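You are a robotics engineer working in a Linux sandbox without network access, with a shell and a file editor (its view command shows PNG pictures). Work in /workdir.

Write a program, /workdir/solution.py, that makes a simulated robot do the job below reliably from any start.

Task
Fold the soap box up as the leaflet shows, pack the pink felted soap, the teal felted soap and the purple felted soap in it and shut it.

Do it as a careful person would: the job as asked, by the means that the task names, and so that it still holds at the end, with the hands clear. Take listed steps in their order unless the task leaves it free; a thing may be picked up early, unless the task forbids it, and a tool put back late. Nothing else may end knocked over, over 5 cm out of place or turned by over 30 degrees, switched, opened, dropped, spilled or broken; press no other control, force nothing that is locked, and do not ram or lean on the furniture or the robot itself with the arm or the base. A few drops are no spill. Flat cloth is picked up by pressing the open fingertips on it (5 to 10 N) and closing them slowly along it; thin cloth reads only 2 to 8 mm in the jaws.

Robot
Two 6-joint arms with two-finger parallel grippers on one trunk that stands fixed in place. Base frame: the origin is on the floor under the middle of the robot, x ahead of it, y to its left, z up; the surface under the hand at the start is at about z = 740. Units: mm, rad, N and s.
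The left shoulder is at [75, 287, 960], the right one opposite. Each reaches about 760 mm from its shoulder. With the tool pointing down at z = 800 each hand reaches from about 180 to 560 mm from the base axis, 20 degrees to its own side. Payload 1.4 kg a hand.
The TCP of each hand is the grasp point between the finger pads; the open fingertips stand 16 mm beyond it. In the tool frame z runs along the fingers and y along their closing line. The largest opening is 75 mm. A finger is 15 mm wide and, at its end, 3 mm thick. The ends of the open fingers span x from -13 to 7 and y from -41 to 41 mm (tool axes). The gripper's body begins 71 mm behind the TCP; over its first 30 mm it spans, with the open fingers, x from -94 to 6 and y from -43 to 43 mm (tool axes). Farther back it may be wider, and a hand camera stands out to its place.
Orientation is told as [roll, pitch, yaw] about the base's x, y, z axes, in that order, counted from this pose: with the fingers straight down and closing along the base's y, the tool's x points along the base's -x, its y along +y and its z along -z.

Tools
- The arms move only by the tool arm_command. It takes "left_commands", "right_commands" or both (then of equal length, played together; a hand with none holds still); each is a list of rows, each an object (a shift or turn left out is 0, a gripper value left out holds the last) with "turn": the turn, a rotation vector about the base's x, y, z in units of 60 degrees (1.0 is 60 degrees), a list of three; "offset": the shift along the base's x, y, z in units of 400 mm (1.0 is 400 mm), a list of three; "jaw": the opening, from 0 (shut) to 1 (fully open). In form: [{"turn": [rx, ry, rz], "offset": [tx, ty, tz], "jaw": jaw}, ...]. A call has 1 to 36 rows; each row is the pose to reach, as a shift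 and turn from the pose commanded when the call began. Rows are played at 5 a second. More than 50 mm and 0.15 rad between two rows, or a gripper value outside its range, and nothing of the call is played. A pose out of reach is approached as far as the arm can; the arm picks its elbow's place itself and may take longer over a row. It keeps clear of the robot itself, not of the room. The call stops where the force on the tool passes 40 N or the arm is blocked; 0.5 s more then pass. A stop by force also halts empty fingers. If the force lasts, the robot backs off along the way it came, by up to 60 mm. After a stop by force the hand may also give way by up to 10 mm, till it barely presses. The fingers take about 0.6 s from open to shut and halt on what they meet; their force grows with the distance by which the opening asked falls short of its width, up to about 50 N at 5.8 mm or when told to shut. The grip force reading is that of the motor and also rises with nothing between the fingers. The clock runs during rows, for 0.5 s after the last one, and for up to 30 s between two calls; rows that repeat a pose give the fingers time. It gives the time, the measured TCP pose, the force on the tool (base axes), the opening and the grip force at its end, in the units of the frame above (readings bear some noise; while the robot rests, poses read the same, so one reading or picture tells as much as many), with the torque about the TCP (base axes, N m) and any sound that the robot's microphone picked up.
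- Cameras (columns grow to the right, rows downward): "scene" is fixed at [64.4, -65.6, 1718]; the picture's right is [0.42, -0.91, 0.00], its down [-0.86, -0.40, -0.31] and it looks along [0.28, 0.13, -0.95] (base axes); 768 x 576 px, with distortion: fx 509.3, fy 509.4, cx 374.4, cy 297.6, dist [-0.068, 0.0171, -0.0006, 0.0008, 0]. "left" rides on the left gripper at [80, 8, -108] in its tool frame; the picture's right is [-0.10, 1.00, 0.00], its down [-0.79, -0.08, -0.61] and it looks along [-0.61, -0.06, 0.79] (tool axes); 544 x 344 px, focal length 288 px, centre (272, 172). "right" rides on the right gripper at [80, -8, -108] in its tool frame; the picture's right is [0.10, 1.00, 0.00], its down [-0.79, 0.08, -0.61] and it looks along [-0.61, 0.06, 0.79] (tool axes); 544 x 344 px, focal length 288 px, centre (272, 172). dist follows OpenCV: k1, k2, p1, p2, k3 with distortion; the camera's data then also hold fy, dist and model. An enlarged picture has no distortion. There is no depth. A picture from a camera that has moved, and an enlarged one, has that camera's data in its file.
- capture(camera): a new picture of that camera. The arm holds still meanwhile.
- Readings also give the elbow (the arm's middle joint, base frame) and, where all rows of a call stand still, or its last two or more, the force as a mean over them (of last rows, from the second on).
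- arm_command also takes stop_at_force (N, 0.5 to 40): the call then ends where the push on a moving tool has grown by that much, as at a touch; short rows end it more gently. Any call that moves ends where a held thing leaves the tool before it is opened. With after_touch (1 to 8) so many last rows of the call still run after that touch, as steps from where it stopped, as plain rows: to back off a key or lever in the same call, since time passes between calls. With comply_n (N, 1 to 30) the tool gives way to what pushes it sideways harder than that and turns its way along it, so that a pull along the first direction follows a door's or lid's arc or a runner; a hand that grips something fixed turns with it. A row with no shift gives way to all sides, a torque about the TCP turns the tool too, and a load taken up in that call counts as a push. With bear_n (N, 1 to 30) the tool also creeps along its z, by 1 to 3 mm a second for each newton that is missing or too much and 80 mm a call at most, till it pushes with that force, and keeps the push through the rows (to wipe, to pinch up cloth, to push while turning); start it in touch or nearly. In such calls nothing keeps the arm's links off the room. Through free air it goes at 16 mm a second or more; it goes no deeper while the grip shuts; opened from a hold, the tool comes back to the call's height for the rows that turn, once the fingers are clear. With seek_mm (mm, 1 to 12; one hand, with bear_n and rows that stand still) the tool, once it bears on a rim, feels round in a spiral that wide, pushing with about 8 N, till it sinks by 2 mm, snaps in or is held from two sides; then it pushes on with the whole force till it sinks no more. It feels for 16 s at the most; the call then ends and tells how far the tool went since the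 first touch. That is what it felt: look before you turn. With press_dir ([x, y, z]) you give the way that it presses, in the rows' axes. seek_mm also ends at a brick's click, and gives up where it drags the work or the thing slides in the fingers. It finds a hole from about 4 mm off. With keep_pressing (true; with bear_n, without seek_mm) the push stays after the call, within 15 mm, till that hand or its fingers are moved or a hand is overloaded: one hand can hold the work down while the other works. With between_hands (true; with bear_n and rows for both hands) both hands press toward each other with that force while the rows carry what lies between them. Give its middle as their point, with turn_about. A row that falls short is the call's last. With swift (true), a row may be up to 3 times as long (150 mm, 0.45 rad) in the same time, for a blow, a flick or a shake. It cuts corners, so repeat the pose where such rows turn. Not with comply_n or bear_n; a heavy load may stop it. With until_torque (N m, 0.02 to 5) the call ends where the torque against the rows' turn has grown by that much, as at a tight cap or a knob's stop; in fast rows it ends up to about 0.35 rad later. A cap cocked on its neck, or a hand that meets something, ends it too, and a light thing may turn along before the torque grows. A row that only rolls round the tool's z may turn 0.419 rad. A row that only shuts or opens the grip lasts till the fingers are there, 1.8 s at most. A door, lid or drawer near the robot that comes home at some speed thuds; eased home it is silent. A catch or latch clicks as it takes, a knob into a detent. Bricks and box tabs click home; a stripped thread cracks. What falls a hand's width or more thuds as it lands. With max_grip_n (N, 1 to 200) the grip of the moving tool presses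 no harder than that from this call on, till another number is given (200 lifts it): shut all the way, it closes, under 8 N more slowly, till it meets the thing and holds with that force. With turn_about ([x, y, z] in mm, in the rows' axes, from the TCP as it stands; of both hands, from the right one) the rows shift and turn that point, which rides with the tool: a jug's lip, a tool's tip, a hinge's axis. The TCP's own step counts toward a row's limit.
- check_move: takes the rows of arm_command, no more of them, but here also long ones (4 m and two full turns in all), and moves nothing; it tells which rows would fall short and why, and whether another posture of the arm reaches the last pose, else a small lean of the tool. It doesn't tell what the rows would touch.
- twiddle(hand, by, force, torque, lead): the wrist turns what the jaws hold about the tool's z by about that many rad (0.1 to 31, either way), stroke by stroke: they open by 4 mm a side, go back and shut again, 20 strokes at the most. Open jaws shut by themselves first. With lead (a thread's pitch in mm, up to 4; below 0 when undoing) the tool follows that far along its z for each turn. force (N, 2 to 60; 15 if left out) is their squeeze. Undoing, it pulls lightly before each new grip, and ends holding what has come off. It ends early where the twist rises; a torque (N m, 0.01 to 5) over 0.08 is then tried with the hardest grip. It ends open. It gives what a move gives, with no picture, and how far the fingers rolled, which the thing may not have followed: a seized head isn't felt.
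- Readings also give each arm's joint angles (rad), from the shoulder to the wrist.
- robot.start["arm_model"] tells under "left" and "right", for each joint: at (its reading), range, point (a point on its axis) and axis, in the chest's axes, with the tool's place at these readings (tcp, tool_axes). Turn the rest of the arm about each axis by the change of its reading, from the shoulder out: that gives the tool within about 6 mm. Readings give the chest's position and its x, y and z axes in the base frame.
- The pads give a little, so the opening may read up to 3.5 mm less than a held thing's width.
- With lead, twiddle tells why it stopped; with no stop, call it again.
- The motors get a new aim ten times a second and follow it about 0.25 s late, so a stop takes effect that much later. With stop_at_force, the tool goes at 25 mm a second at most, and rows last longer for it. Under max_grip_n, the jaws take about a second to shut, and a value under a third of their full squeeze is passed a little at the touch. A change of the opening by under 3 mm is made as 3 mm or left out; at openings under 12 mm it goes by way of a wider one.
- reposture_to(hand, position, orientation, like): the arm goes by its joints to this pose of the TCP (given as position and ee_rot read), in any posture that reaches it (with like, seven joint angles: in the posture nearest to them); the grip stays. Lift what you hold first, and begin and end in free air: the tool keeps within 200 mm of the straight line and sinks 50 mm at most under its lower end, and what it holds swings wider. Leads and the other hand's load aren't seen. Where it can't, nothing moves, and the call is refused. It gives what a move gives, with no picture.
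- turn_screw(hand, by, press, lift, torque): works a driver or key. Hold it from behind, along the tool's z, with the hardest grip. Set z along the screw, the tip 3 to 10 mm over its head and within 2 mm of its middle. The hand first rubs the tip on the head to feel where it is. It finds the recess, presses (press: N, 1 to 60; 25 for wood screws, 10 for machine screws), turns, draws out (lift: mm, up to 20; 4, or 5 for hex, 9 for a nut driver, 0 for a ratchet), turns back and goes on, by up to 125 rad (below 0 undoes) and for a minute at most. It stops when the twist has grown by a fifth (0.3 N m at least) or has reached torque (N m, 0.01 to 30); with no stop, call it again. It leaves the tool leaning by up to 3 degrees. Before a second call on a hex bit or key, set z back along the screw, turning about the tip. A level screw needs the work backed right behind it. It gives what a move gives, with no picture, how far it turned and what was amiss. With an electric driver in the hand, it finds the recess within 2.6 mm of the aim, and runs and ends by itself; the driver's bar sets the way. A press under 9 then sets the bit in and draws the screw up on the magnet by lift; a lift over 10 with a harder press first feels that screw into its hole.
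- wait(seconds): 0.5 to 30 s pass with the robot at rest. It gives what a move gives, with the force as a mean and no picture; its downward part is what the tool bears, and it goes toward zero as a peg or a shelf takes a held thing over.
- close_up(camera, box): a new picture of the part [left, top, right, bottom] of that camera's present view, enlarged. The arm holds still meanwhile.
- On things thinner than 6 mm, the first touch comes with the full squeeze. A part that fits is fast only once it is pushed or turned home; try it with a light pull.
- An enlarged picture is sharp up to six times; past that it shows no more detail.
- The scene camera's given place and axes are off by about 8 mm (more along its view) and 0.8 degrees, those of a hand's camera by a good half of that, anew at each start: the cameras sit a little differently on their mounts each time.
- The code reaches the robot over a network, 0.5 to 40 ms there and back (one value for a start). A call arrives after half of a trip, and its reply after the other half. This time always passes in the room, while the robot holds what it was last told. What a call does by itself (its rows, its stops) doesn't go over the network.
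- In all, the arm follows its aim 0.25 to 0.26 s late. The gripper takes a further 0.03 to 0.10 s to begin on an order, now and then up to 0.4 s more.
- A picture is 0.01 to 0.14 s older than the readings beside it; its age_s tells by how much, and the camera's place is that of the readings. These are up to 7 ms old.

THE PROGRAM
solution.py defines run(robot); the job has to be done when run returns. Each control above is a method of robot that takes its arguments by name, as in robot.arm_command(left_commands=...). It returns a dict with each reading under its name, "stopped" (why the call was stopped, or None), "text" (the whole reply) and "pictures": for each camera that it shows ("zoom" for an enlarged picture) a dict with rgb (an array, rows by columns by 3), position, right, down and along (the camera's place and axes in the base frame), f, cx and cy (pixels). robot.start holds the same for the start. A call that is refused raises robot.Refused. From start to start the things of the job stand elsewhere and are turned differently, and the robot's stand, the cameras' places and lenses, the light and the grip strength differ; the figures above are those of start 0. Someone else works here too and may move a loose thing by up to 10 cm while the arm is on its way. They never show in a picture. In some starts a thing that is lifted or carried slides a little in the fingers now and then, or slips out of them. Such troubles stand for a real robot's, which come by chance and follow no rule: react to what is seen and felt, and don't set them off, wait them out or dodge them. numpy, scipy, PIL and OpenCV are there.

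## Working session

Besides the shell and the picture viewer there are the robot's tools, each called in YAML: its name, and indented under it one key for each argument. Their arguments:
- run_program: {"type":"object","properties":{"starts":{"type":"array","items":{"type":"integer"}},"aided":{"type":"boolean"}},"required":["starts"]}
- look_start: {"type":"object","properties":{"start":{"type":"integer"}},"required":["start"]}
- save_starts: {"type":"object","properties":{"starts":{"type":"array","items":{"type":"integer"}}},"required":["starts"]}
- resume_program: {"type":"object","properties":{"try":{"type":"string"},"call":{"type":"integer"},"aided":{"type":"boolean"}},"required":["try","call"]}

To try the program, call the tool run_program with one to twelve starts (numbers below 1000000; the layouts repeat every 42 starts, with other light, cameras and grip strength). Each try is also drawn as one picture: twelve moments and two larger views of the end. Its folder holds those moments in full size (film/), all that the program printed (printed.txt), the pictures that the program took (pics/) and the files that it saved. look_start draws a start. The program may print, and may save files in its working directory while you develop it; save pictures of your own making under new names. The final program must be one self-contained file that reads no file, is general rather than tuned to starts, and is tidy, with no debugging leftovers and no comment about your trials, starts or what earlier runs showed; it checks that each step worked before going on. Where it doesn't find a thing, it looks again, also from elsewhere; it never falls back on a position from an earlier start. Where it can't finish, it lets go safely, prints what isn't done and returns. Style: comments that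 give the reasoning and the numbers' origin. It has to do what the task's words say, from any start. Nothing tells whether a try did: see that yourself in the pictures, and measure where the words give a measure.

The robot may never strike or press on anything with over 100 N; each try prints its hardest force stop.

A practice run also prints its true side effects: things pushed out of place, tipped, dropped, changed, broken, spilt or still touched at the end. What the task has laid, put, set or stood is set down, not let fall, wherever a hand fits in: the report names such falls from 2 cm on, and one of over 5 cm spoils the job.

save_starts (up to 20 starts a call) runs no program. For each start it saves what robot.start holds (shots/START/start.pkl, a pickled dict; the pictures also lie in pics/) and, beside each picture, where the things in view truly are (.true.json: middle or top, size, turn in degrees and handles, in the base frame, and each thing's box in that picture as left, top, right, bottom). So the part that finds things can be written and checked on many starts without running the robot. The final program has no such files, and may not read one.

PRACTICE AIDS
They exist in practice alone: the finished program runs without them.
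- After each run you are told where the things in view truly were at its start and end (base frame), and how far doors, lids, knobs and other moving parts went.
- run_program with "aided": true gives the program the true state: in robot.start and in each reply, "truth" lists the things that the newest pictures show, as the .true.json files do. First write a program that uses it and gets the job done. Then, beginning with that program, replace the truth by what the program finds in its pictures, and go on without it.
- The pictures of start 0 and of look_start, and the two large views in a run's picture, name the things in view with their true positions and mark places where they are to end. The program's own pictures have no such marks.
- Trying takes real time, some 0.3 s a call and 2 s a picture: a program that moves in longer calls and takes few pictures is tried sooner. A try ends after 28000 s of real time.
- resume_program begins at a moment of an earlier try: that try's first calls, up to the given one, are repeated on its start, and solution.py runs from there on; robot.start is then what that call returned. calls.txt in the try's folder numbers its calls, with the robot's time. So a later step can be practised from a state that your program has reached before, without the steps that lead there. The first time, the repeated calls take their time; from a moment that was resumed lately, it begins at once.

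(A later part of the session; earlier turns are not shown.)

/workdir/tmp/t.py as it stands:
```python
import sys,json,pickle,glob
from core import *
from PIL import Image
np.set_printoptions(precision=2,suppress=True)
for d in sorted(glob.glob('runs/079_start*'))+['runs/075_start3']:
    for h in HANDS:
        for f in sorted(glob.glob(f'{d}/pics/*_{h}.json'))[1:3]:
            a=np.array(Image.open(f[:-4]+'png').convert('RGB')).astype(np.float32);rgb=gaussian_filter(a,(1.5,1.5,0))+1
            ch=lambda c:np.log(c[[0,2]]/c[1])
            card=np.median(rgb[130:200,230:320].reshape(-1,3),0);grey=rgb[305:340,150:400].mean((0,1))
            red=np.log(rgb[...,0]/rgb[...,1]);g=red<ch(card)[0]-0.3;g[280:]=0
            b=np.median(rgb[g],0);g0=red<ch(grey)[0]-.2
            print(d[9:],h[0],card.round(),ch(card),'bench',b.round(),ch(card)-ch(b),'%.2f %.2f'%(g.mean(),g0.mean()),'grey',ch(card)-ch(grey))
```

```bash
cd /workdir && wc -l src/* && cat t.py && cat cfg.json && cat build.py
```

```text
   259 src/a_geom.py
   444 src/b_see.py
   136 src/c_find.py
   384 src/d_move.py
   200 src/e_plan.py
   646 src/f_fold.py
   309 src/g_pack.py
   137 src/h_run.py
  2515 total
import core,dev,time,numpy as np
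from core import *
import glob
for s in (1,10,11,12,14,18,23,24,28):
    rig=dev.offline(f'098_start{s}/s5',vars(core));t=time.time()
    p=plan_front(rig.box,rig.fixtures);print(s,rig.box.xy.round(),round(rig.box.yaw),round(p.margin,1),*map(dev.brief,(p.site,*p.partners)),round(time.time()-t,1))
{"attempts":6}
import glob,sys,re
src=''.join(open(f).read() for f in sorted(glob.glob('/workdir/src/[a-z]_*.py')))
open('/workdir/core.py','w').write(src)
clean=''.join(l for l in src.splitlines(True) if not l.rstrip().endswith('#D'))
open('/workdir/final.py','w').write(clean)
if 'dev' in sys.argv: open('/workdir/solution.py','w').write("import sys;sys.path.insert(0,'/workdir')\n"+src)
if 'final' in sys.argv: open('/workdir/solution.py','w').write(clean)
```

```bash
cd /workdir && cat src/e_plan.py
```

```text
# ---------------------------------------------------------------- choosing the arms' places

ENOUGH = 12
# The x at which the bench begins, once it has been seen.
BENCH = {"edge": 0}
Plan = namedtuple("Plan", "margin hand site partners")


def ease(hand, poses, obstacles, opening=75, floor=0):
    """How well an arm can take these poses: the least of its margins, each scaled to millimetres."""
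    joints = [pose.joints(hand) for pose in poses]
    if min(map(joint_room, joints)) < 0:
        return -1000, None
    margins, shapes = [], []
    for pose, q in zip(poses, joints):
        loaded, s = pose.command(hand), arm_spheres(hand, q, opening)
        # A straight elbow (its reading under 0.4) has neither reach nor stiffness to spare.
        margins += [200 * (min(joint_room(loaded), joint_room(q), q[2] - 0.4) - 0.03),
                    body_room(arm_spheres(hand, loaded, opening) if pose.force.any() else s),
                    (s[:-8, 2] - s[:-8, 3]).min() - TABLE - floor, gap(s[:-8], obstacles)]
        if pose.force[2] < -8:
            margins.append(pose.x[0] - BENCH["edge"] - 8)
        shapes.append(s)
    return min(margins), shapes


def choose(options, poses, obstacles, opening=75, partners=(), floor=0):
    """The best of the options (cost, hand, site), judged by the `poses` that a site asks for.

    All of the hand but its fingers has to stay `floor` mm above the table.
    """
    best, top = Plan(-1000, None, None, ()), -1000
    for cost, hand, site in sorted(options, key=lambda option: option[0]):
        if ENOUGH - cost <= top:
            break
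        margin, shapes = ease(hand, poses(site), obstacles, opening, floor)
        helpers = []
        for partner in partners:
            if margin - cost > max(top, -30):
                room, press = partner.beside(shapes)
                margin = min(margin, room)
                helpers.append(press)
        if len(helpers) == len(partners) and min(margin, ENOUGH) - cost > top:
            best, top = Plan(margin, hand, site, helpers), min(margin, ENOUGH) - cost
    return best


def feasible(plan, what):
    log('plan', what, plan.margin, plan.hand, *map(brief, (plan.site, *plan.partners)))  #D
    if plan.margin < -6:
        raise Mishap("the arms have no room for " + what)
    return plan


def viewpoints(rig, hand, target):
    """Poses that show a place to the hand's camera from 300 mm, in the order of the wrist's roll."""
    obstacles, found = rig.obstacles(hand), []
    for tilt, way, spin in np.random.default_rng(rig.mishaps).uniform(0, [40, 360, 360], (700, 3)):
        R = aim(level(way) * sin(tilt) - EZ * cos(tilt), level(spin))
        sight = R @ [-0.61, 0, 0.79]
        pose = Pose(target - 300 * sight, R, (80, 0, -108))
        q = pose.joints(hand)
        if sight[2] < -0.75 and joint_room(q) > 0.15 and rig.clearance(hand, q, obstacles) > 40:
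            found.append((q[5] * SIDE[hand], pose))
    return [pose for _, pose in sorted(found, key=lambda pair: pair[0])]


def lowest_corner(R):
    """A fingertip is 14 mm wide: of a leaning one, only a corner touches."""
    return -7 * np.sign(round(R[2, 0], 1))


class Press:
    """Fingertips that press down on a spot of the box. The hand tilts toward `away`; it closes along `spin`."""

    def __init__(self, spot, tilt, away, spin):
        self.spot, self.tilt, self.away, self.spin = spot, tilt, away, spin

    def axes(self, box):
        return box.R @ aim(-EZ * cos(self.tilt) - level(self.away) * sin(self.tilt), level(self.spin))

    def pose(self, box, press=0, up=0, pull=0):
        R = self.axes(box)
        return Pose(box.world(self.spot) + EZ * up, R, (lowest_corner(R), 0, TIP), pull - EZ * press)


def presses(spots, tilts, aways):
    return [Press(*way) for way in itertools.product(spots, tilts, aways, range(0, 360, 30))]


class Clamp:
    """The fingers pinch a standing side wall at half its height, and hold it 2 degrees short of upright."""

    def __init__(self, hinge):
        self.hinge = hinge

    def pose(self, box, press=0, up=0):
        return self.hinge.tip(box, (-1, 26 + up), -2, 0, 0, (0, -press))


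class Partner:
    """Ways for the other hand to press meanwhile; each is worked out only when it is asked for.

    Its fingers may touch only the panels in `touching`.
    """

    def __init__(self, hand, box, fixtures, ways, press, touching=(), during=slice(None)):
        self.hand, self.box, self.ways, self.press, self.during = hand, box, ways, press, during
        self.obstacles, self.known = np.vstack([fixtures, card_spheres(box)]), {}
        self.untouched = card_spheres(box, names=[name for name in NAMES if name not in touching])

    def beside(self, shapes):
        """The margin and the way that suit best beside the working arm."""
        best, worker = (-1000, None), np.vstack(shapes[self.during])
        for way in self.ways:
            if way not in self.known:
                poses = [way.pose(self.box, self.press), way.pose(self.box, 0, 50)]
                margin, own = ease(self.hand, poses, self.obstacles, 0)
                if own:
                    margin = min(margin, gap(own[0][-8:], self.untouched) + ENOUGH)
                self.known[way] = margin, own
            margin, own = self.known[way]
            if margin > best[0]:
                best = max(best, (min(margin, gap(own[0], worker) - 10), way), key=lambda pair: pair[0])
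                if best[0] >= ENOUGH:
                    break
        return best


def base_holder(hand, box, fixtures, floor=CARD):
    """The left hand holds the base at its back, leaning to the left; the right one the other way round."""
    s = -SIDE[hand]
    spots = [(u, 30 * s, floor) for u in (0, -35, 35)]
    return Partner(hand, box, fixtures, presses(spots, (30, 42, 18), (90 * s, 60 * s, 120 * s)), 18)


class Hinge:
    """Poses astride a crease whose parent lies on the table, `along` mm from the box's middle.

    Places and forces are told as (inward of the crease, up). The hand's top rolls inward, for prising
    by `roll`; it may lean along the crease, and `flip` tells which finger is the inner one.
    """

    def __init__(self, name, along, flip, lean=0, roll=35):
        _, point, axis, _ = PANELS[name]
        self.name, self.along, self.flip, self.lean, self.roll = name, along, flip, lean, roll
        self.axis = vec(*axis, 0)
        self.out = np.cross(EZ, self.axis)
        self.origin = vec(*point, 0) + abs(self.axis) * along

    def end(self):
        """The panel that has the free edge, and that edge's distance from the crease in the flat blank."""
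        steps = np.arange(0.25, 60, 0.5)
        line = (self.origin + steps[:, None] * self.out)[:, :2]
        return max(((n, steps[inside(PANELS[n][3], line)].max(initial=0) + 0.25) for n in NAMES), key=lambda e: e[1])

    def place(self, x):
        """Inward and up for a point in box coordinates."""
        return vec((self.origin - x) @ self.out, x[2])

    def edge(self, box):
        """How far out the free edge stands, and at what angle."""
        name, width = self.end
        inward, up = self.place(box.point(name, *(self.origin + self.out * width)[:2]))
        return -inward, np.degrees(np.arctan2(up - CARD / 2, -inward))

    def tip(self, box, place, roll, opening=0, finger=-1, force=(0, 0), lean=None):
        """The inner (-1) or the outer (1) fingertip is at this place and pushes with this force."""
        R = box.R @ turn(self.axis, roll) @ turn(self.out, self.lean if lean is None else lean)
        R = R @ aim(-EZ, self.out * self.flip)
        return Pose(box.world(self.origin - self.out * place[0] + EZ * place[1]), R,
                    (lowest_corner(R), finger * self.flip * opening / 2, TIP),
                    EZ * force[1] - box.R @ self.out * force[0])

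    def pose(self, box, inward, up, roll, opening, press=0, share=0, shove=0):
        """The inner fingertip is at this place; the outer one bears this `share` of the press."""
        pose = self.tip(box, (inward, up), roll, opening, -1, (shove, -press))
        aside = EY * self.flip * opening * share
        return Pose(pose.x + pose.R @ aside, pose.R, pose.at + aside, pose.force)

    def above(self, box):
        return self.pose(box, 30, 110, -3, 75)

    def felt(self, rig, hand, finger=-1):
        """Where a fingertip really is."""
        return self.place(rig.box.local(rig.pose(hand, (0, finger * self.flip * rig.opening(hand) / 2, TIP)).x))


def hinges(name, hands, alongs=(0,), leans=(0, 15, -15, 28, -28), rolls=(35,)):
    return [(abs(lean) / 4 + abs(along - alongs[0]) / 20 + (35 - roll) / 2 + (flip < 0) / 2, hand,
             Hinge(name, along, flip, lean, roll))
            for hand, along, flip, lean, roll in itertools.product(hands, alongs, (1, -1), leans, rolls)]


def heading(angle):
    """Inward and up along a panel that has risen by this angle."""
    return vec(-cos(angle), sin(angle))
```

```bash
cd /workdir && cat src/f_fold.py | sed -n 1,420p
```

```text
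# ---------------------------------------------------------------- what all steps share

def hover(rig, hand, pose, mm=20):
    """Brings one hand over its work and the other out of sight, and looks; not again if it has just done so."""
    goal = rig.goal[hand]
    if rig.fresh != hand or np.linalg.norm(goal.x - pose.x) > 25 or np.linalg.norm(rotvec(goal.R @ pose.R.T)) > 0.2:
        rig.park(OTHER[hand])
        rig.travel(hand, pose, jaw=75)
        rig.observe(hand, mm=mm)
        rig.fresh = hand


def look_again(rig, hand, place, unsure):
    """Judges these creases anew, from a viewpoint in which the fingers hide less."""
    if poses := viewpoints(rig, hand, place):
        rig.travel(hand, poses[len(poses) // 2])
        rig.unsure = unsure
        rig.observe(hand)


def draw_out(rig, hand, opening=None, back=30, up=25):
    """Opens the fingers, takes the load off the arm and draws them out."""
    rig.holding.pop(hand, None)
    if opening is not None:
        rig.grip(hand, opening)
    here = rig.pose(hand)
    ends = [here.withdrawn(back, up), here.withdrawn(back + up), here.withdrawn(0, back + up), here.withdrawn(back / 2, up / 2)]
    rig.move(hand, here, max(ends, key=lambda end: min(joint_room(end.joints(hand)), 0)), speed=15)


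def hold_down(rig, hand, way, press=18):
    """The blank weighs less than its creases push with: the other hand has to keep it on the table."""
    box = rig.box
    rig.travel(hand, way.pose(box, up=50), jaw=0)
    rig.move(hand, way.pose(box, up=8))
    rig.settle(hand)
    rig.move(hand, way.pose(box), way.pose(box, 4), way.pose(box, press), speed=5)
    rig.feel(hand)
    rig.holding[hand] = rig.goal[hand]


def pinch(rig, hand):
    """Shuts the fingers on the card, which then reads 2 mm thick."""
    if not 0.8 < rig.grip(hand, 0, rows=5) < 8:
        raise Mishap("the fingers have missed the card")


def clamp(rig, hand, way):
    """Comes down astride a side wall and pinches it. Packed soaps lie 26 mm from the wall."""
    rig.move(hand, way.pose(rig.box, up=35), jaw=28 if rig.seated else 44)
    rig.move(hand, way.pose(rig.box))
    rig.settle(hand, 1.5)
    pinch(rig, hand)


def between(low, high):
    return np.arange(low, high + 1, 3.0)


# ---------------------------------------------------------------- making room

def overhang(box):
    """By how much the box stands out too far over the bench's edge.

    The base and the lid may by 22 mm. Of the flat blank the lid's middle has to lie on the bench, and so has
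    the place 25 mm before the near wall, for the finger that prises it.
    """
    if max(box.angles["near"], box.angles["far"]) < 60:
        return BENCH["edge"] - box.world([(-HALF - WALL - 25, 0, 0), (-30, 215, 0)])[:, 0].min()
    return BENCH["edge"] - 22 - box.world([(-HALF, -HALF, 0), (-HALF, HALF, 0), (-82, 297, 0)])[:, 0].min()


def part_way(a, b, f):
    return Box(a.xy + (b.xy - a.xy) * f, a.yaw + (b.yaw - a.yaw) * f, a.angles)


def drag(rig, target, side):
    """Pinches a side wall and draws the box along by it, 3 mm lifted."""
    def poses(way):
        return [way.pose(box, up=up) for box in (rig.box, target) for up in (0, 80)]

    options = [(cost, hand, Clamp(hinge)) for cost, hand, hinge in hinges(side, HANDS, (0, -30, 30))]
    obstacles = np.vstack([rig.fixtures, card_spheres(rig.box, side), card_spheres(target, side)])
    _, hand, way, _ = feasible(choose(options, poses, obstacles, 44), "moving the box")
    hover(rig, hand, way.pose(rig.box, up=90))
    box = rig.box
    clamp(rig, hand, way)
    rig.move(hand, *(way.pose(part_way(box, target, f), up=3) for f in np.linspace(0, 1, 5)), speed=8, rate=2)
    rig.settle(hand, 1.5)
    rig.move(hand, way.pose(target))
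    rig.belief.put(target)
    rig.unsure[side,] = box.angles[side] + between(-3, 6)
    draw_out(rig, hand, 28 if rig.seated else 44, 0, 80)


def slide(rig, target):
    """Presses on the flat blank and slides it: the table holds it with 0.37 of the press, the fingers with 0.6."""
    def poses(way):
        pull = 3.7 * unit([*(target.xy - rig.box.xy), 0])
        return [way.pose(rig.box, up=110), way.pose(rig.box, 10, 0, pull), way.pose(target, 10, 0, pull)]

    options = [(way.tilt / 4, hand, way) for hand in HANDS
               for way in presses([(0, 0, CARD), (-45, 0, CARD), (0, 215, CARD)], (0, 14, 28), range(90, 271, 45))]
    _, hand, way, _ = feasible(choose(options, poses, np.vstack([rig.fixtures, card_spheres(rig.box)]), 0), "moving the blank")
    hover(rig, hand, poses(way)[0])
    hold_down(rig, hand, way, 10)
    rig.move(hand, *poses(way)[1:], way.pose(target, 10), speed=6)
    moved = rig.pose(hand, rig.goal[hand].at).x - way.pose(rig.box).x
    rig.belief.put(Box(rig.box.xy + moved[:2], rig.box.yaw, rig.box.angles))
    draw_out(rig, hand, back=40)


def best_place(rig, margin, top, yaws):
    """A free place that the box can be slid to and whose margin is better than `top`, or None."""
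    box, room = rig.box, free_bench(rig.look("scene"), rig.box, rig.bare)
    least, best, tried = min(room(card_points(box)).min() - 4, 20), None, []
    # Both arms work best on a box that lies square, a little to the left.
    scale = vec(1, 1.6, 0.3)
    for p in sorted(itertools.product(range(310, 560, 15), range(20, 290, 15), yaws),
                    key=lambda p: np.linalg.norm((vec(*p) - [385, 125, -4]) / scale)):
        place = Box(p[:2], p[2], box.angles)
        # The neighbours of a bad place are no better.
        if overhang(place) > 0 or any(np.linalg.norm((other - p) / scale) < min(-m, 26) for other, m in tried):
            continue
        if all(room(card_points(part_way(box, place, f))).min() >= (20 if f == 1 else least) for f in (1, 0.75, 0.5, 0.25)):
            tried.append((vec(*p), margin(place, rig.fixtures)))
            if tried[-1][1] > top + 3:
                best, top = place, tried[-1][1]
            if top > 6 or len(tried) > 70:
                break
    log('room', len(tried), top, least, best and (best.xy, best.yaw))  #D
    return best


def make_room(rig, margin):
    """Moves the box to a free place where the arms have room for a step, if it is not at such a place."""
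    for _ in range(2):
        box, home = rig.box, rig.home
        sides = [side for side in ("near", "far") if box.angles[side] > 60]
        top = min(margin(box, rig.fixtures), 15 - overhang(box) if sides else 1)
        # Once there is a wall to take it by, the box is kept near the best place that has been found.
        strayed = sides and (home is None or np.linalg.norm(box.xy - home.xy) > 35 or abs(box.yaw - home.yaw) > 9)
        if top > 0 and not strayed:
            return
        rig.park()
        rig.observe()
        box, best = rig.box, best_place(rig, margin, min(top, 0), range(-24, 25, 4) if sides else [box.yaw])
        if sides:
            rig.home = best or box
        if best is None or (np.linalg.norm(best.xy - box.xy) < 8 and abs(best.yaw - box.yaw) < 2):
            return
        drag(rig, best, sides[0]) if sides else slide(rig, best)
        rig.park()
        rig.observe(mm=25)


# ---------------------------------------------------------------- folding a panel up from the table

ALONGS = (dict.fromkeys(("near", "far"), (0, -30, 30, -60, 60)) | dict.fromkeys(("near wing", "far wing"), (215, 200, 235))
          | dict.fromkeys(("top", "flap"), (0, -15, 15)))


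def prise(rig, hand, hinge):
    """One fingertip presses beside the crease; the other grips the free edge, and the hand rolls it up.

    Only friction lifts the edge. That takes a grip of 11 N, which the inner tip holds under a press of 22 N.
    The edge may slip off, so the crease is given time to set on the way: the next stroke reaches deeper.
    """
    box = rig.box
    reach = hinge.edge(box)[0]
    wide, near = reach + 22, reach + 14
    rig.move(hand, hinge.pose(box, 15, 9, -3, wide), speed=10, jaw=wide)
    rig.settle(hand)
    rig.move(hand, *(hinge.pose(box, 15, 2.5, -3, wide, press, 0.3) for press in (0, 4)), speed=4)
    rig.feel(hand)
    rig.grip(hand, near, rows=2)
    rig.move(hand, hinge.pose(box, 11, 2.5, -3, near, 4, 0.3), hinge.pose(box, 11, 2.5, -3, near, 22, 0.2, 3), speed=5)
    rig.feel(hand)
    opening = rig.grip(hand, 0, 11, 5)
    out = ['%.0f' % (opening - reach)]  #D
    for roll in np.minimum((8, 14, 21, 28, 35), hinge.roll):
        if rig.opening(hand) < reach - 10:
            break
        rig.move(hand, hinge.pose(box, max(opening - reach - 1, 3), 2.5 + roll / 25, roll, opening, 22, 0, 3), rate=1.5, speed=8)
        rig.feel(hand)
        rig.wait(2.5)
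        out.append('%.0fN,%.0f,%.0f' % (rig.reading[hand + "_gripper_force"], hinge.felt(rig, hand)[0], rig.opening(hand) - reach))  #D
    log('R', hinge.name, hand[0], hinge.flip, hinge.lean, *out)  #D
    rig.move(hand, rig.pose(hand, rig.goal[hand].at), speed=20, rate=10)
    rig.grip(hand, reach + 14)
    rig.move(hand, hinge.pose(box, 6, 8, 14, reach + 14), rate=5)
    draw_out(rig, hand)


def stand_up(rig, hand, hinge):
    """Closes on a prised panel close to its crease, which stands it up; returns how high the tips then are."""
    box = rig.box
    opening = min(hinge.edge(box)[0] + 25, 75)
    rig.move(hand, hinge.pose(box, 10, 9, -5, opening), speed=10, jaw=opening)
    rig.settle(hand)
    rig.move(hand, hinge.pose(box, 9, 4, -5, opening, 2), speed=4)
    jaws = np.linspace(opening, 12, 8)[1:]
    rig.follow(hand, [hinge.pose(box, 3 + 6 * w / opening, 4 + 6 * (1 - w / opening), -5, w, 2) for w in jaws], jaws)
    pinch(rig, hand)
    return float(np.clip(hinge.felt(rig, hand)[1], 4, 40))


def bend(rig, hand, hinge, height, roll):
    """Rolls a pinched panel over its crease, holds it there and brings it back upright."""
    def at(angle, press=2.5):
        return hinge.pose(rig.box, height * sin(angle) + 1.4 * cos(angle), height * cos(angle), angle, 2.5, press)

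    rig.move(hand, *map(at, np.linspace(0, roll, 4)), speed=8)
    rig.wait(4)
    rig.move(hand, at(roll / 2, 2), at(0, 1), rate=6)


def overbend(rig, hand, hinge):
    bend(rig, hand, hinge, stand_up(rig, hand, hinge), 38)
    draw_out(rig, hand, 56)


def flattening(hinge, box, goal):
    """Where the inner tip stands, and the hand's roll for each opening as the outer tip takes a panel to `goal`.

    The outer tip creeps toward the crease on its way. Its friction then pushes down; the other way round,
    it would push the inner tip off its place.
    """
    width = hinge.end[1]
    inward = min(width + 4, 65 - hinge.edge(box)[0])
    tips = np.array([vec(0, CARD / 2) + width * np.interp(a, [72, 160], [0.8, 0.62]) * heading(a) + 1.5 * heading(a - 90)
                     for a in np.linspace(goal, 72, 30)]) - [inward, 4]
    widths, rolls = np.linalg.norm(tips, axis=1), np.degrees(np.arctan2(tips[:, 1], -tips[:, 0]))
    # The jaws take steps of 3 mm.
    jaws = np.linspace(75, widths[0], int((75 - widths[0]) / 3.05) + 1)
    return inward, jaws, np.interp(jaws, widths, rolls)


def flatten(rig, hand, hinge, goal):
    """One fingertip stands well inside the crease; the other, rolled up above it, draws the panel in and down."""
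    box, press = rig.box, 22
    inward, jaws, rolls = flattening(hinge, box, goal)
    shares = np.linspace(0, 1, len(jaws)) ** 2
    poses = [hinge.pose(box, inward, 4, roll, w, press, share / 2, 1 + share) for w, roll, share in zip(jaws, rolls, shares)]
    rig.move(hand, hinge.pose(box, inward, hinge.end[1] + 15, 4, 75), hinge.pose(box, inward, 9, 4, 75), speed=10)
    rig.settle(hand)
    rig.move(hand, *(hinge.pose(box, inward, 2.5, 4, 75, f) for f in (0, 4, press)), speed=4)
    rig.feel(hand)
    for pose in (rig.goal[hand].toward(poses[0], 0.5), poses[0]):
        rig.move(hand, pose, rate=3)
        rig.feel(hand)
    # The jaws are a row ahead of the arm.
    rig.follow(hand, poses[1:] + poses[-1:] * 3, np.r_[jaws, [jaws[-1]] * 2])
    rig.wait(10)
    truth(rig, f'flat {goal} {hinge.felt(rig, hand)} {hinge.felt(rig, hand, 1)}', hand)  #D
    rig.follow(hand, [pose.pushing(-EZ * 14) for pose in poses[::-1]], jaws[::-1])
    rig.move(hand, hinge.pose(box, inward, 5, 15, 75), jaw=75)
    draw_out(rig, hand)


def plan_stroke(box, fixtures, name, stroke, plain=False):
    """A `plain` stroke is made with the full roll and no lean."""
    def poses(hinge):
        inward = hinge.end[1] + 4
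        ends = {prise: [(10, 2, -3, 64, 22, 0.2, 3), (8, 4, hinge.roll, 56, 22, 0, 3)],
                overbend: [(10, 4, -5, 64, 3), (8, 8, 38, 0, 2.5)],
                flatten: [(inward, 2, 4, 75, 22), (inward, 4, 28, 75, 22, 0, 1), (inward, 4, 37, 42, 22, 0.2, 2)]}
        return [hinge.pose(box, *end) for end in ends[stroke]] + [hinge.above(box)]

    # A leaning fingertip meets the flat card's edge with its corner and rides over it.
    options = hinges(name, HANDS, ALONGS[name], *([(0,)] if plain else [(0, 7, -7), (35, 27, 20)] if stroke is prise else []))
    options = [(cost + 9 * bool(stroke is prise and hinge.lean), hand, hinge) for cost, hand, hinge in options]
    return choose(options, poses, np.vstack([fixtures, card_spheres(box, name)]))


def work_panel(rig, name, stroke, *arguments):
    """Looks, makes one stroke and looks at what it has done."""
    make_room(rig, lambda box, fixtures: plan_stroke(box, fixtures, name, stroke).margin)
    _, hand, hinge, _ = feasible(plan_stroke(rig.box, rig.fixtures, name, stroke), "the " + name)
    hover(rig, hand, hinge.above(rig.box))
    angle = rig.box.angles[name]
    rig.unsure[name,] = between(0, max(angle, 25) + 33 if stroke is prise else 105)
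    for ear in (name + " front ear", name + " back ear"):
        # The ears of a flattened wall meet the card below and are bent outward.
        if ear in PANELS and stroke is flatten:
            rig.unsure[ear,] = between(-45, 9)
    stroke(rig, hand, hinge, *arguments)
    hover(rig, hand, hinge.above(rig.box))


def prise_up(rig, name, angle):
    """Prises until the panel's edge stands high enough for a finger to get under it."""
    misses = 0
    while (before := rig.box.angles[name]) < angle - misses:
        if misses == 4:
            raise Mishap("the " + name + " panel does not come off the table")
        work_panel(rig, name, prise)
        misses += rig.box.angles[name] < before + 3


def fold_upright(rig, name):
    """Makes a side wall or a wing stay near a right angle. Under 65 degrees, flattening would meet it edge on."""
    # A wing has to lean in a little to find its way into the box. The front wall draws the sides up by their ears.
    goals, enough = ([170, 165, 160], 86) if "wing" in name else ([156, 152], 81)
    for _ in range(6):
        if rig.box.angles[name] < 65:
            prise_up(rig, name, 25)
            work_panel(rig, name, overbend)
        elif goals and (rig.box.angles[name] < enough or name not in rig.flattened):
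            work_panel(rig, name, flatten, goals.pop())
            rig.flattened.add(name)
    if rig.box.angles[name] < enough - 4:
        raise Mishap("the " + name + " panel does not stay up")


def fold_sides(rig):
    """The side wall that the arms reach better comes first; it is then the handle to move the box by."""
    def comfort(side, box, fixtures):
        return min(plan_stroke(box, fixtures, side, stroke, True).margin for stroke in (prise, overbend)) - 5

    sides = sorted(("near", "far"), key=lambda side: (rig.box.angles[side] < 8, comfort(side, rig.box, rig.fixtures) < 0))
    if rig.box.angles[sides[0]] < 8:
        make_room(rig, functools.partial(comfort, sides[0]))
    for side in sides:
        fold_upright(rig, side)


# ---------------------------------------------------------------- the ears

class Sweep(Press):
    """Shut fingertips, 28 mm above the table, push an ear round at 40 mm from its crease."""

    def __init__(self, name, tilt, away, spin):
        self.far, self.back = 1 if "far" in name else -1, 1 if "back" in name else -1
        super().__init__(vec(HALF * self.far, 83.2 * self.back, 28), tilt, away, spin)

    def way(self, angle):
        return vec(-self.far * sin(angle), self.back * cos(angle), 0)

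    def at(self, box, offset, force=np.zeros(3)):
        return Pose(box.world(self.spot + offset), self.axes(box), force=box.R @ force)

    def behind(self, box, angle, force=0, clear=0):
        """A hand that leans over the ear meets its upper edge, 19 mm above the tips."""
        normal = self.way(angle + 90)
        clear += 7 + max(level(self.away) @ normal, 0) * 19 * np.tan(np.radians(self.tilt))
        return self.at(box, self.way(angle) * 40 - normal * clear, normal * force)

    def above(self, box, angle):
        return self.behind(box, angle, clear=14).shifted(EZ * 85)


def plan_ear(box, fixtures, name):
    hand, start = "right" if "front" in name else "left", box.angles[name]

    def poses(sweep):
        return [sweep.above(box, min(start, 0)), sweep.behind(box, start, clear=14), sweep.behind(box, 80, 1),
                sweep.behind(box, 160, 2), sweep.above(box, 60)]

    sweeps = [Sweep(name, *way) for way in itertools.product((10, 22, 34, 44), range(0, 360, 45), range(0, 360, 30))]
    # At the end the hand should lean away from the ear, and the fingers' straight edge should face it.
    options = [(s.tilt / 10 + max(level(s.away) @ s.way(240), 0) * s.tilt / 5 + 2 - 2 * s.axes(Box((0, 0), 0))[:, 0] @ s.way(240),
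                hand, s) for s in sweeps if level(s.away)[1] * SIDE[hand] < 0.1]
    side, end = PANELS[name][0], SIDE[hand]
    clamps = [Clamp(Hinge(side, along * end, flip, lean * end * (1 if side == "near" else -1)))
              for along, lean, flip in itertools.product((35, 55, 15), (28, 40, 15), (1, -1))]
    return choose(options, poses, fixtures, 0, [Partner(OTHER[hand], box, fixtures, clamps, 10, [side])], 50)


def fold_ear(rig, name):
    """Pushes an ear round. The other hand holds its wall: tilting inward, it would jam the ear on the card below."""
    # The back wall would jam on an ear that stands out. A front ear has to spring against its wall,
    # or the inner wall comes down on top of it.
    goal, enough = (137, 72) if "front" in name else (160, 84)
    for extra in (0, 8, 16):
        if rig.box.angles[name] > enough:
            return
        make_room(rig, lambda box, fixtures: plan_ear(box, fixtures, name).margin)
        _, hand, sweep, (holder,) = feasible(plan_ear(rig.box, rig.fixtures, name), "the " + name)
        hover(rig, hand, sweep.above(rig.box, min(rig.box.angles[name], 0)))
        box, other, start = rig.box, OTHER[hand], rig.box.angles[name]
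        rig.unsure = unsure = {(PANELS[name][0],): between(78, 96), (name,): between(-45, 108)}
        rig.travel(other, holder.pose(box, up=50), jaw=44)
        clamp(rig, other, holder)
        rig.move(other, holder.pose(box, 10), speed=5)
        rig.holding[other] = rig.goal[other]
        rig.move(hand, sweep.above(box, start), jaw=0)
        rig.move(hand, sweep.behind(box, start, clear=16), speed=15)
        rig.settle(hand, 2)
        rig.move(hand, *(sweep.behind(box, a, max(a, 0) / 130) for a in np.linspace(start, goal + extra, 14)), speed=8)
        rig.wait(6)
        truth(rig, f'swept {box.local(rig.pose(hand).x) - box.local(rig.goal[hand].x)}', hand)  #D
        rig.move(hand, *(sweep.behind(box, a) for a in (140, 110, 80, 60)), sweep.above(box, 60))
        rig.move(other, rig.pose(other))
        draw_out(rig, other, 30, 30, 30)
        hover(rig, hand, sweep.above(rig.box, 0))
        if rig.box.angles[name] < enough:
            look_again(rig, hand, rig.box.world(sweep.spot), unsure)
    if rig.box.angles[name] < enough - 6:
        raise Mishap("the " + name + " does not stay in")


# ---------------------------------------------------------------- the front wall

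FRONT = ("front", "top", "inner")
# How the three creases may stand: prised, pinched or carried, sprung back from the slots, or locked.
FRONT_STATES = ([(0, top, 0) for top in between(0, 45)] + [(front, 12, 18) for front in between(0, 72)]
                + [(front, top, 2 * top) for front in between(39, 69) for top in range(16, 45, 5)]
                + [(front, 90, 90) for front in np.arange(84, 97, 1.5)])
# The outer fingertip's height on the wall, the hand's roll outward, the opening and the push inward, as the
# inner finger takes the inner wall over the top and down. While that passes the ears the push is light:
# each degree that the wall leans in swings them in by eight.
ROLL = [(25, 55, 56, 3.5), (25, 45, 51, 2.5), (26, 30, 44, 2), (27, 15, 38, 2), (27, 5, 33, 3), (24, 0, 26, 4.5),
        (21, 0, 19, 5), (20, 0, 13, 3)]
LOCKED = dict.fromkeys(FRONT + ("near", "far", "near front ear", "far front ear"), 90)


def carry_front(hinge, box, depth, count=20):
```

```bash
cd /workdir && python3 build.py dev && timeout 500 python3 t.py
```

```text
1 [447. 171.] 4 -6.4 {'along': 0, 'flip': -1, 'lean': 24, 'roll': 35} {'tilt': 30, 'away': 90, 'spin': 60} {'tilt': 43, 'away': 126, 'spin': 126} 0.1
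10 [367. 249.] -6 2.6 {'along': 0, 'flip': -1, 'lean': 32, 'roll': 35} {'tilt': 30, 'away': 90, 'spin': 60} {'tilt': 15, 'away': 30, 'spin': 30} 0.1
11 [440. 124.] -11 -10.2 {'along': 0, 'flip': -1, 'lean': 15, 'roll': 35} {'tilt': 30, 'away': 90, 'spin': 60} {'tilt': 43, 'away': 126, 'spin': 126} 0.1
12 [395. 126.] -5 -0.8 {'along': 0, 'flip': -1, 'lean': 32, 'roll': 35} {'tilt': 30, 'away': 90, 'spin': 60} {'tilt': 25, 'away': 54, 'spin': 54} 0.1
14 [381. 127.] -5 -1.4 {'along': 0, 'flip': -1, 'lean': 32, 'roll': 35} {'tilt': 30, 'away': 90, 'spin': 60} {'tilt': 25, 'away': 54, 'spin': 54} 0.1
18 [367. 194.] -11 1.4 {'along': 0, 'flip': -1, 'lean': 32, 'roll': 35} {'tilt': 30, 'away': 90, 'spin': 60} {'tilt': 15, 'away': 30, 'spin': 30} 0.1
23 [360. 131.] -12 -11.0 {'along': 0, 'flip': -1, 'lean': 24, 'roll': 35} {'tilt': 30, 'away': 90, 'spin': 60} {'tilt': 15, 'away': 30, 'spin': 30} 0.1
24 [328. 189.] -7 -14.3 {'along': 0, 'flip': -1, 'lean': 15, 'roll': 35} {'tilt': 30, 'away': 90, 'spin': 60} {'tilt': 35, 'away': 54, 'spin': 54} 0.1
28 [396. 123.] -7 -23.3 {'along': 0, 'flip': -1, 'lean': 24, 'roll': 35} {'tilt': 30, 'away': 90, 'spin': 60} {'tilt': 25, 'away': 165, 'spin': 345} 0.1
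```

```bash
cd /workdir && cat src/f_fold.py | sed -n 420,646p; grep -n "class Ridge" -A40 src_bak15/f_fold.py | head -5; grep -n "def plan_front" -A28 src_bak15/f_fold.py
```

```text
def carry_front(hinge, box, depth, count=20):
    """The pinched inner wall stays upright while it draws the front wall up."""
    return [hinge.tip(box, vec(0, CARD / 2 + depth) + WALL * heading(a) + 7 * heading(a / 2 + 45), 0, 0, 0,
                      heading(a + 90) * min(a / 10, 3)) for a in np.linspace(0, 85, count)]


def on_front(hinge, box, height, roll, opening, force=(0, 0), outside=1.4):
    """The outer fingertip is on the standing front wall, or that far outside it."""
    return hinge.tip(box, (-outside, height), -roll, opening, 1, force)


class Ridge(Press):
    """The fingertips' 14 mm edge lies level across the wall's top, so that it meets the highest line and stays on it."""

    def __init__(self, end, tilt, slant, flip):
        away = 90 - end * (90 - slant)
        super().__init__((66 * end, -81, 53), tilt, away, away + flip)


def plan_front(box, fixtures):
    def poses(hinge):
        return ([hinge.above(box), *carry_front(hinge, box, 25, 3), on_front(hinge, box, *ROLL[0][:3], outside=88)]
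                + [on_front(hinge, box, *stage[:3], (4, -7)) for stage in (ROLL[0], ROLL[3], (8, 0, 10))])

    ridges = [Ridge(end, tilt, slant, flip)
              for slant, tilt, end, flip in itertools.product((30, 15, 42, 0, 54), (25, 35, 15, 43), (1, -1), (0, 180))]
    ridge = Partner("left", box.changed(LOCKED), fixtures, ridges, 28, NAMES[1:], slice(-1, None))
    return choose(hinges("front", ["right"], leans=(24, -24, 32, -32, 15, -15)), poses, fixtures, 50,
                  [base_holder("left", box, fixtures), ridge], 22)


def raise_front(rig, hinge):
    poses = carry_front(hinge, rig.box, max(stand_up(rig, "right", Hinge("top", 0, hinge.flip, hinge.lean)) - 8, 0))
    rig.move("right", *poses)
    rig.wait(5)
    truth(rig, 'carried', 'right')  #D
    rig.move("right", *poses[:10:-1], poses[11].pushing())
    draw_out(rig, "right", 30, 60, 0)


def roll_front(rig, hinge):
    """The outer finger pushes the wall up against the ears; the inner one comes over and closes on it.

    Returns whether the inner wall has got down past the ears.
    """
    box, wall, more, down = rig.box, -1.4, 0, 3

    def stand(height, roll, opening, push, short=0):
        return on_front(hinge, box, height, roll, opening, (push, -down * bool(push)), short - wall)

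    start = stand(*ROLL[0][:3], 0, 87)
    rig.travel("right", start.withdrawn(15, 15), jaw=ROLL[0][2])
    rig.move("right", start, speed=8)
    # The wrist gives 6 mm to a newton and the tip rises as it does: aimed short of the wall, it would go over the top.
    for _ in range(3):
        rig.move("right", stand(*ROLL[0][:3], 0, 22), stand(*ROLL[0]), speed=8)
        short = hinge.felt(rig, "right", 1)[0] - wall
        truth(rig, f'touch {hinge.felt(rig, "right", 1)}', 'right')  #D
        wall = np.clip(wall + short * (short > -2), -5, 10)
        if short < 4:
            break
    for height, roll, opening, push in ROLL[1:]:
        for _ in range(4):
            pose = stand(height, roll, opening, push + more)
            rig.move("right", pose, jaw=opening, rate=3, speed=6)
            inward, up = hinge.felt(rig, "right", 1)
            # The card lifts the hand, and the wall may lean out: both are answered in the next move.
            down = np.clip(-rig.push("right", pose.at)[2], 3, 12 if roll else 16)
            more += inward < wall - 4 and more < 3
            if up < height + 7 and inward > wall - 4:
                break
        truth(rig, f'roll {roll} {opening} {hinge.felt(rig, "right", 1)} {down:.0f} {more}', 'right')  #D
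        if up > 42:
            return False
    rig.grip("right", 0, 12, 6)
    # Without the holder, a level push would slide the box away.
    rig.move("right", rig.pose("right", pose.at).pushing(-EZ * 5))
    return rig.opening("right") < 14


def lock_front(rig, ridge):
    """A light grip holds the tabs over their slots, and a press on the wall's top sends them in.

    A hard grip draws the tabs to the slots more surely, but it holds the top up.
    """
    draw_out(rig, "left", back=40)
    box = rig.box
    rig.travel("left", ridge.pose(box, up=45))
    for press, aside in ((22, 0), (28, 0), (28, -4), (28, 4)):
        def at(press, up=0):
            pose = ridge.pose(box, press, up)
            return pose.shifted(box.R @ EY * aside, pose.force)

        rig.move("left", at(0, 10))
        rig.settle("left")
        rig.move("left", at(2), at(press), speed=4)
        truth(rig, f'ridge {press} {box.local(rig.pose("left").x)} {rig.opening("right")}', 'right')  #D
        for opening, force in ((0, 30), (13, 12), (0, 10)):
            if "click" not in rig.heard:
                rig.grip("right", opening, force, 5)
                truth(rig, f'jaws {opening} {force} {rig.opening("right")}', 'right')  #D
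        rig.move("left", rig.pose("left"), at(0, 10), speed=6)
        if "click" in rig.heard:
            return


def fold_front(rig):
    """The tabs may also stand on the base and hold by friction: only their click tells that they are in."""
    for _ in range(5):
        if rig.box.angles["top"] > 70 and "click" in rig.heard:
            rig.belief.angles |= LOCKED
            return
        if rig.box.angles["front"] < 15:
            prise_up(rig, "top", 23)
        make_room(rig, lambda box, fixtures: plan_front(box, fixtures).margin)
        _, hand, hinge, (holder, ridge) = feasible(plan_front(rig.box, rig.fixtures), "the front wall")
        hover(rig, hand, hinge.above(rig.box))
        hold_down(rig, "left", holder)
        rig.unsure[FRONT] = FRONT_STATES
        if rig.box.angles["front"] < 25:
            raise_front(rig, hinge)
            rig.belief.angles |= dict(zip(FRONT, (40, 12, 18)))
        keep(rig, 'raised%d' % rig.robot.n)  #D
        rolled = roll_front(rig, hinge)
        rig.belief.angles |= dict.fromkeys(FRONT, 90)
        if rolled:
            keep(rig, 'rolled%d' % rig.robot.n)  #D
            lock_front(rig, ridge)
        if "click" in rig.heard:
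            rig.belief.angles |= LOCKED
        # A wall that is not locked springs back as the jaws open, and would push the box away.
        draw_out(rig, "right", 30 if "click" in rig.heard else 60, 60, 0)
        draw_out(rig, "left", back=40)
        hover(rig, hand, hinge.above(rig.box), 30)
    raise Mishap("the tabs do not stay in their slots")


# ---------------------------------------------------------------- the back wall and the lid

LID = 163.5
BACK = ("back", "lid")


def by_flap(hinge, box, depth, back, lid, roll, force=0):
    """The fingers pinch the flap `depth` mm from its crease, with the back wall and the lid at these angles."""
    place = vec(WALL + LID, CARD / 2) + WALL * heading(back) + LID * heading(back + lid) + depth * heading(90 + roll)
    return hinge.tip(box, place, roll, 0, 0, heading(back + lid + 90) * force)


def lid_arc(hinge, box, depth, end, force, count):
    """From the table to `end`: the back wall's angle, the lid's and the hand's roll."""
    return [by_flap(hinge, box, depth, *angles, force * min(angles[0] / 20, 1))
            for angles in np.linspace((0, 0, 0), end, count)]


def plan_lift(box, fixtures, ends, bent, floor=CARD):
    """The left hand lifts the lid to the first of the `ends` that it can; the right one holds the box."""
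    def poses(site):
        hinge, end = site
        return [hinge.above(box), by_flap(hinge, box, 10, 0, 0, bent), *lid_arc(hinge, box, 10, end, 1.2, 5)]

    options = [(cost + 3 * k, hand, (hinge, end)) for cost, hand, hinge in hinges("flap", ["left"])
               for k, end in enumerate(ends)]
    return choose(options, poses, fixtures, 30, [base_holder("right", box, fixtures, floor)])


def plan_back(box, fixtures):
    return plan_lift(box, fixtures, [(90, 22, 15), (88, 10, 10), (80, 10, 10)], 0)


def fold_back(rig):
    """Carries the back wall up by the lid's flap, to crease it, and lays the lid down again for its wings."""
    prise_up(rig, "flap", 22)
    make_room(rig, lambda box, fixtures: plan_back(box, fixtures).margin)
    _, hand, (hinge, end), (holder,) = feasible(plan_back(rig.box, rig.fixtures), "the back wall")
    hover(rig, hand, hinge.above(rig.box))
    hold_down(rig, "right", holder)
    rig.unsure = {BACK: [(a, a / 2) for a in between(0, 24)], ("flap",): between(9, 84)}
    poses = lid_arc(hinge, rig.box, stand_up(rig, hand, hinge) - 1, end, 1.2, 30)
    rig.move(hand, *poses, speed=20)
    rig.wait(3)
    truth(rig, 'back up', 'scene')  #D
    if rig.opening(hand) < 0.8:
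        raise Mishap("the flap has slipped from the fingers")
    rig.move(hand, *(pose.pushing(-0.3 * pose.force) for pose in poses[::-1]), speed=20)
    draw_out(rig, hand, 56)
    draw_out(rig, "right", back=40)
    hover(rig, hand, hinge.above(rig.box))


def plan_flap(box, fixtures, floor=CARD):
    # The hand rolls with the lid, so that the flap keeps its 72 degrees.
    return plan_lift(box, fixtures, [(back, back / 8, back * 9 / 8 - 18) for back in (75, 65, 55)], 40, floor)


def lid_height(box):
    return box.point("lid", 0, 297)[2]


def fold_flap(rig, floor=CARD):
    """Bends the flap in and lifts the lid by it, so that it stays high enough for a finger to get under it.

    The flap is left at about 74 degrees: its spring against the front wall is what keeps the lid shut.
    """
    for _ in range(3):
        if lid_height(rig.box) > 28 and rig.box.angles["flap"] > 55:
            return
        prise_up(rig, "flap", 22)
        make_room(rig, room_to_finish)
        _, hand, (hinge, end), (holder,) = feasible(plan_flap(rig.box, rig.fixtures, floor), "the lid")
        hover(rig, hand, hinge.above(rig.box))
        hold_down(rig, "right", holder, 18 if floor < 5 else 10)
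        rig.unsure = {BACK: [(a, lid) for a in between(0, 60) for lid in (a / 8, a / 2)], ("flap",): between(30, 90)}
        height = stand_up(rig, hand, hinge)
        bend(rig, hand, hinge, height, 40)
        rig.belief.angles["flap"] = 74
        poses = lid_arc(hinge, rig.box, height - 1, end, 0.8, 16)
        rig.move(hand, *poses, speed=20)
        rig.wait(6)
        truth(rig, 'lid up', 'scene')  #D
        rig.move(hand, *poses[:6:-1], poses[6].pushing(), speed=20)
        draw_out(rig, hand, 40, 50, 0)
        draw_out(rig, "right", back=40)
        rig.park()
        rig.observe()
    if lid_height(rig.box) < 18:
        raise Mishap("the lid does not stay off the table")
416:def plan_front(box, fixtures):
417-    def poses(hinge):
418-        return ([hinge.above(box), *carry_front(hinge, box, 25, 3), on_front(hinge, box, 30, 55, 46, outside=88)]
419-                + [on_front(hinge, box, *stage, (5, -8)) for stage in ((32, 55, 46), ROLL[2], (8, 0, 10))])
420-
421-    ridge = Partner("left", box.changed(dict.fromkeys(FRONT, 90)), fixtures,
422-                    presses([(66, -82, 53), (-66, -82, 53)], (33, 42, 22), (60, 90, 120, 30, 150)), 28, NAMES[1:], slice(-1, None))
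423-    return choose(hinges("front", ["right"], leans=(24, -24, 32, -32, 15, -15)), poses, fixtures, 50,
424-                  [base_holder("left", box, fixtures), ridge], 22)
425-
426-
427-def raise_front(rig, hinge):
428-    poses = carry_front(hinge, rig.box, max(stand_up(rig, "right", Hinge("top", 0, hinge.flip, hinge.lean)) - 8, 0))
429-    rig.move("right", *poses)
430-    rig.wait(5)
431-    truth(rig, 'carried', 'right')  #D
432-    rig.move("right", *poses[:10:-1], poses[11].pushing())
433-    draw_out(rig, "right", 30, 60, 0)
434-
435-
436-def roll_front(rig, hinge):
437-    """The outer finger pushes the wall up against the ears; the inner one comes over and closes on it."""
438-    box, down = rig.box, 3
439-    start = on_front(hinge, box, 30, 55, 46, outside=88)
440-    rig.travel("right", start.withdrawn(15, 15), jaw=46)
441-    rig.move("right", start, on_front(hinge, box, 31, 55, 46, outside=25), on_front(hinge, box, 32, 55, 46, (5, -3)), speed=8)
442-    for height, roll, opening in ROLL:
443-        for _ in range(3):
444-            pose = on_front(hinge, box, height, roll, opening, (6 if opening > 15 else 3, -down))
```

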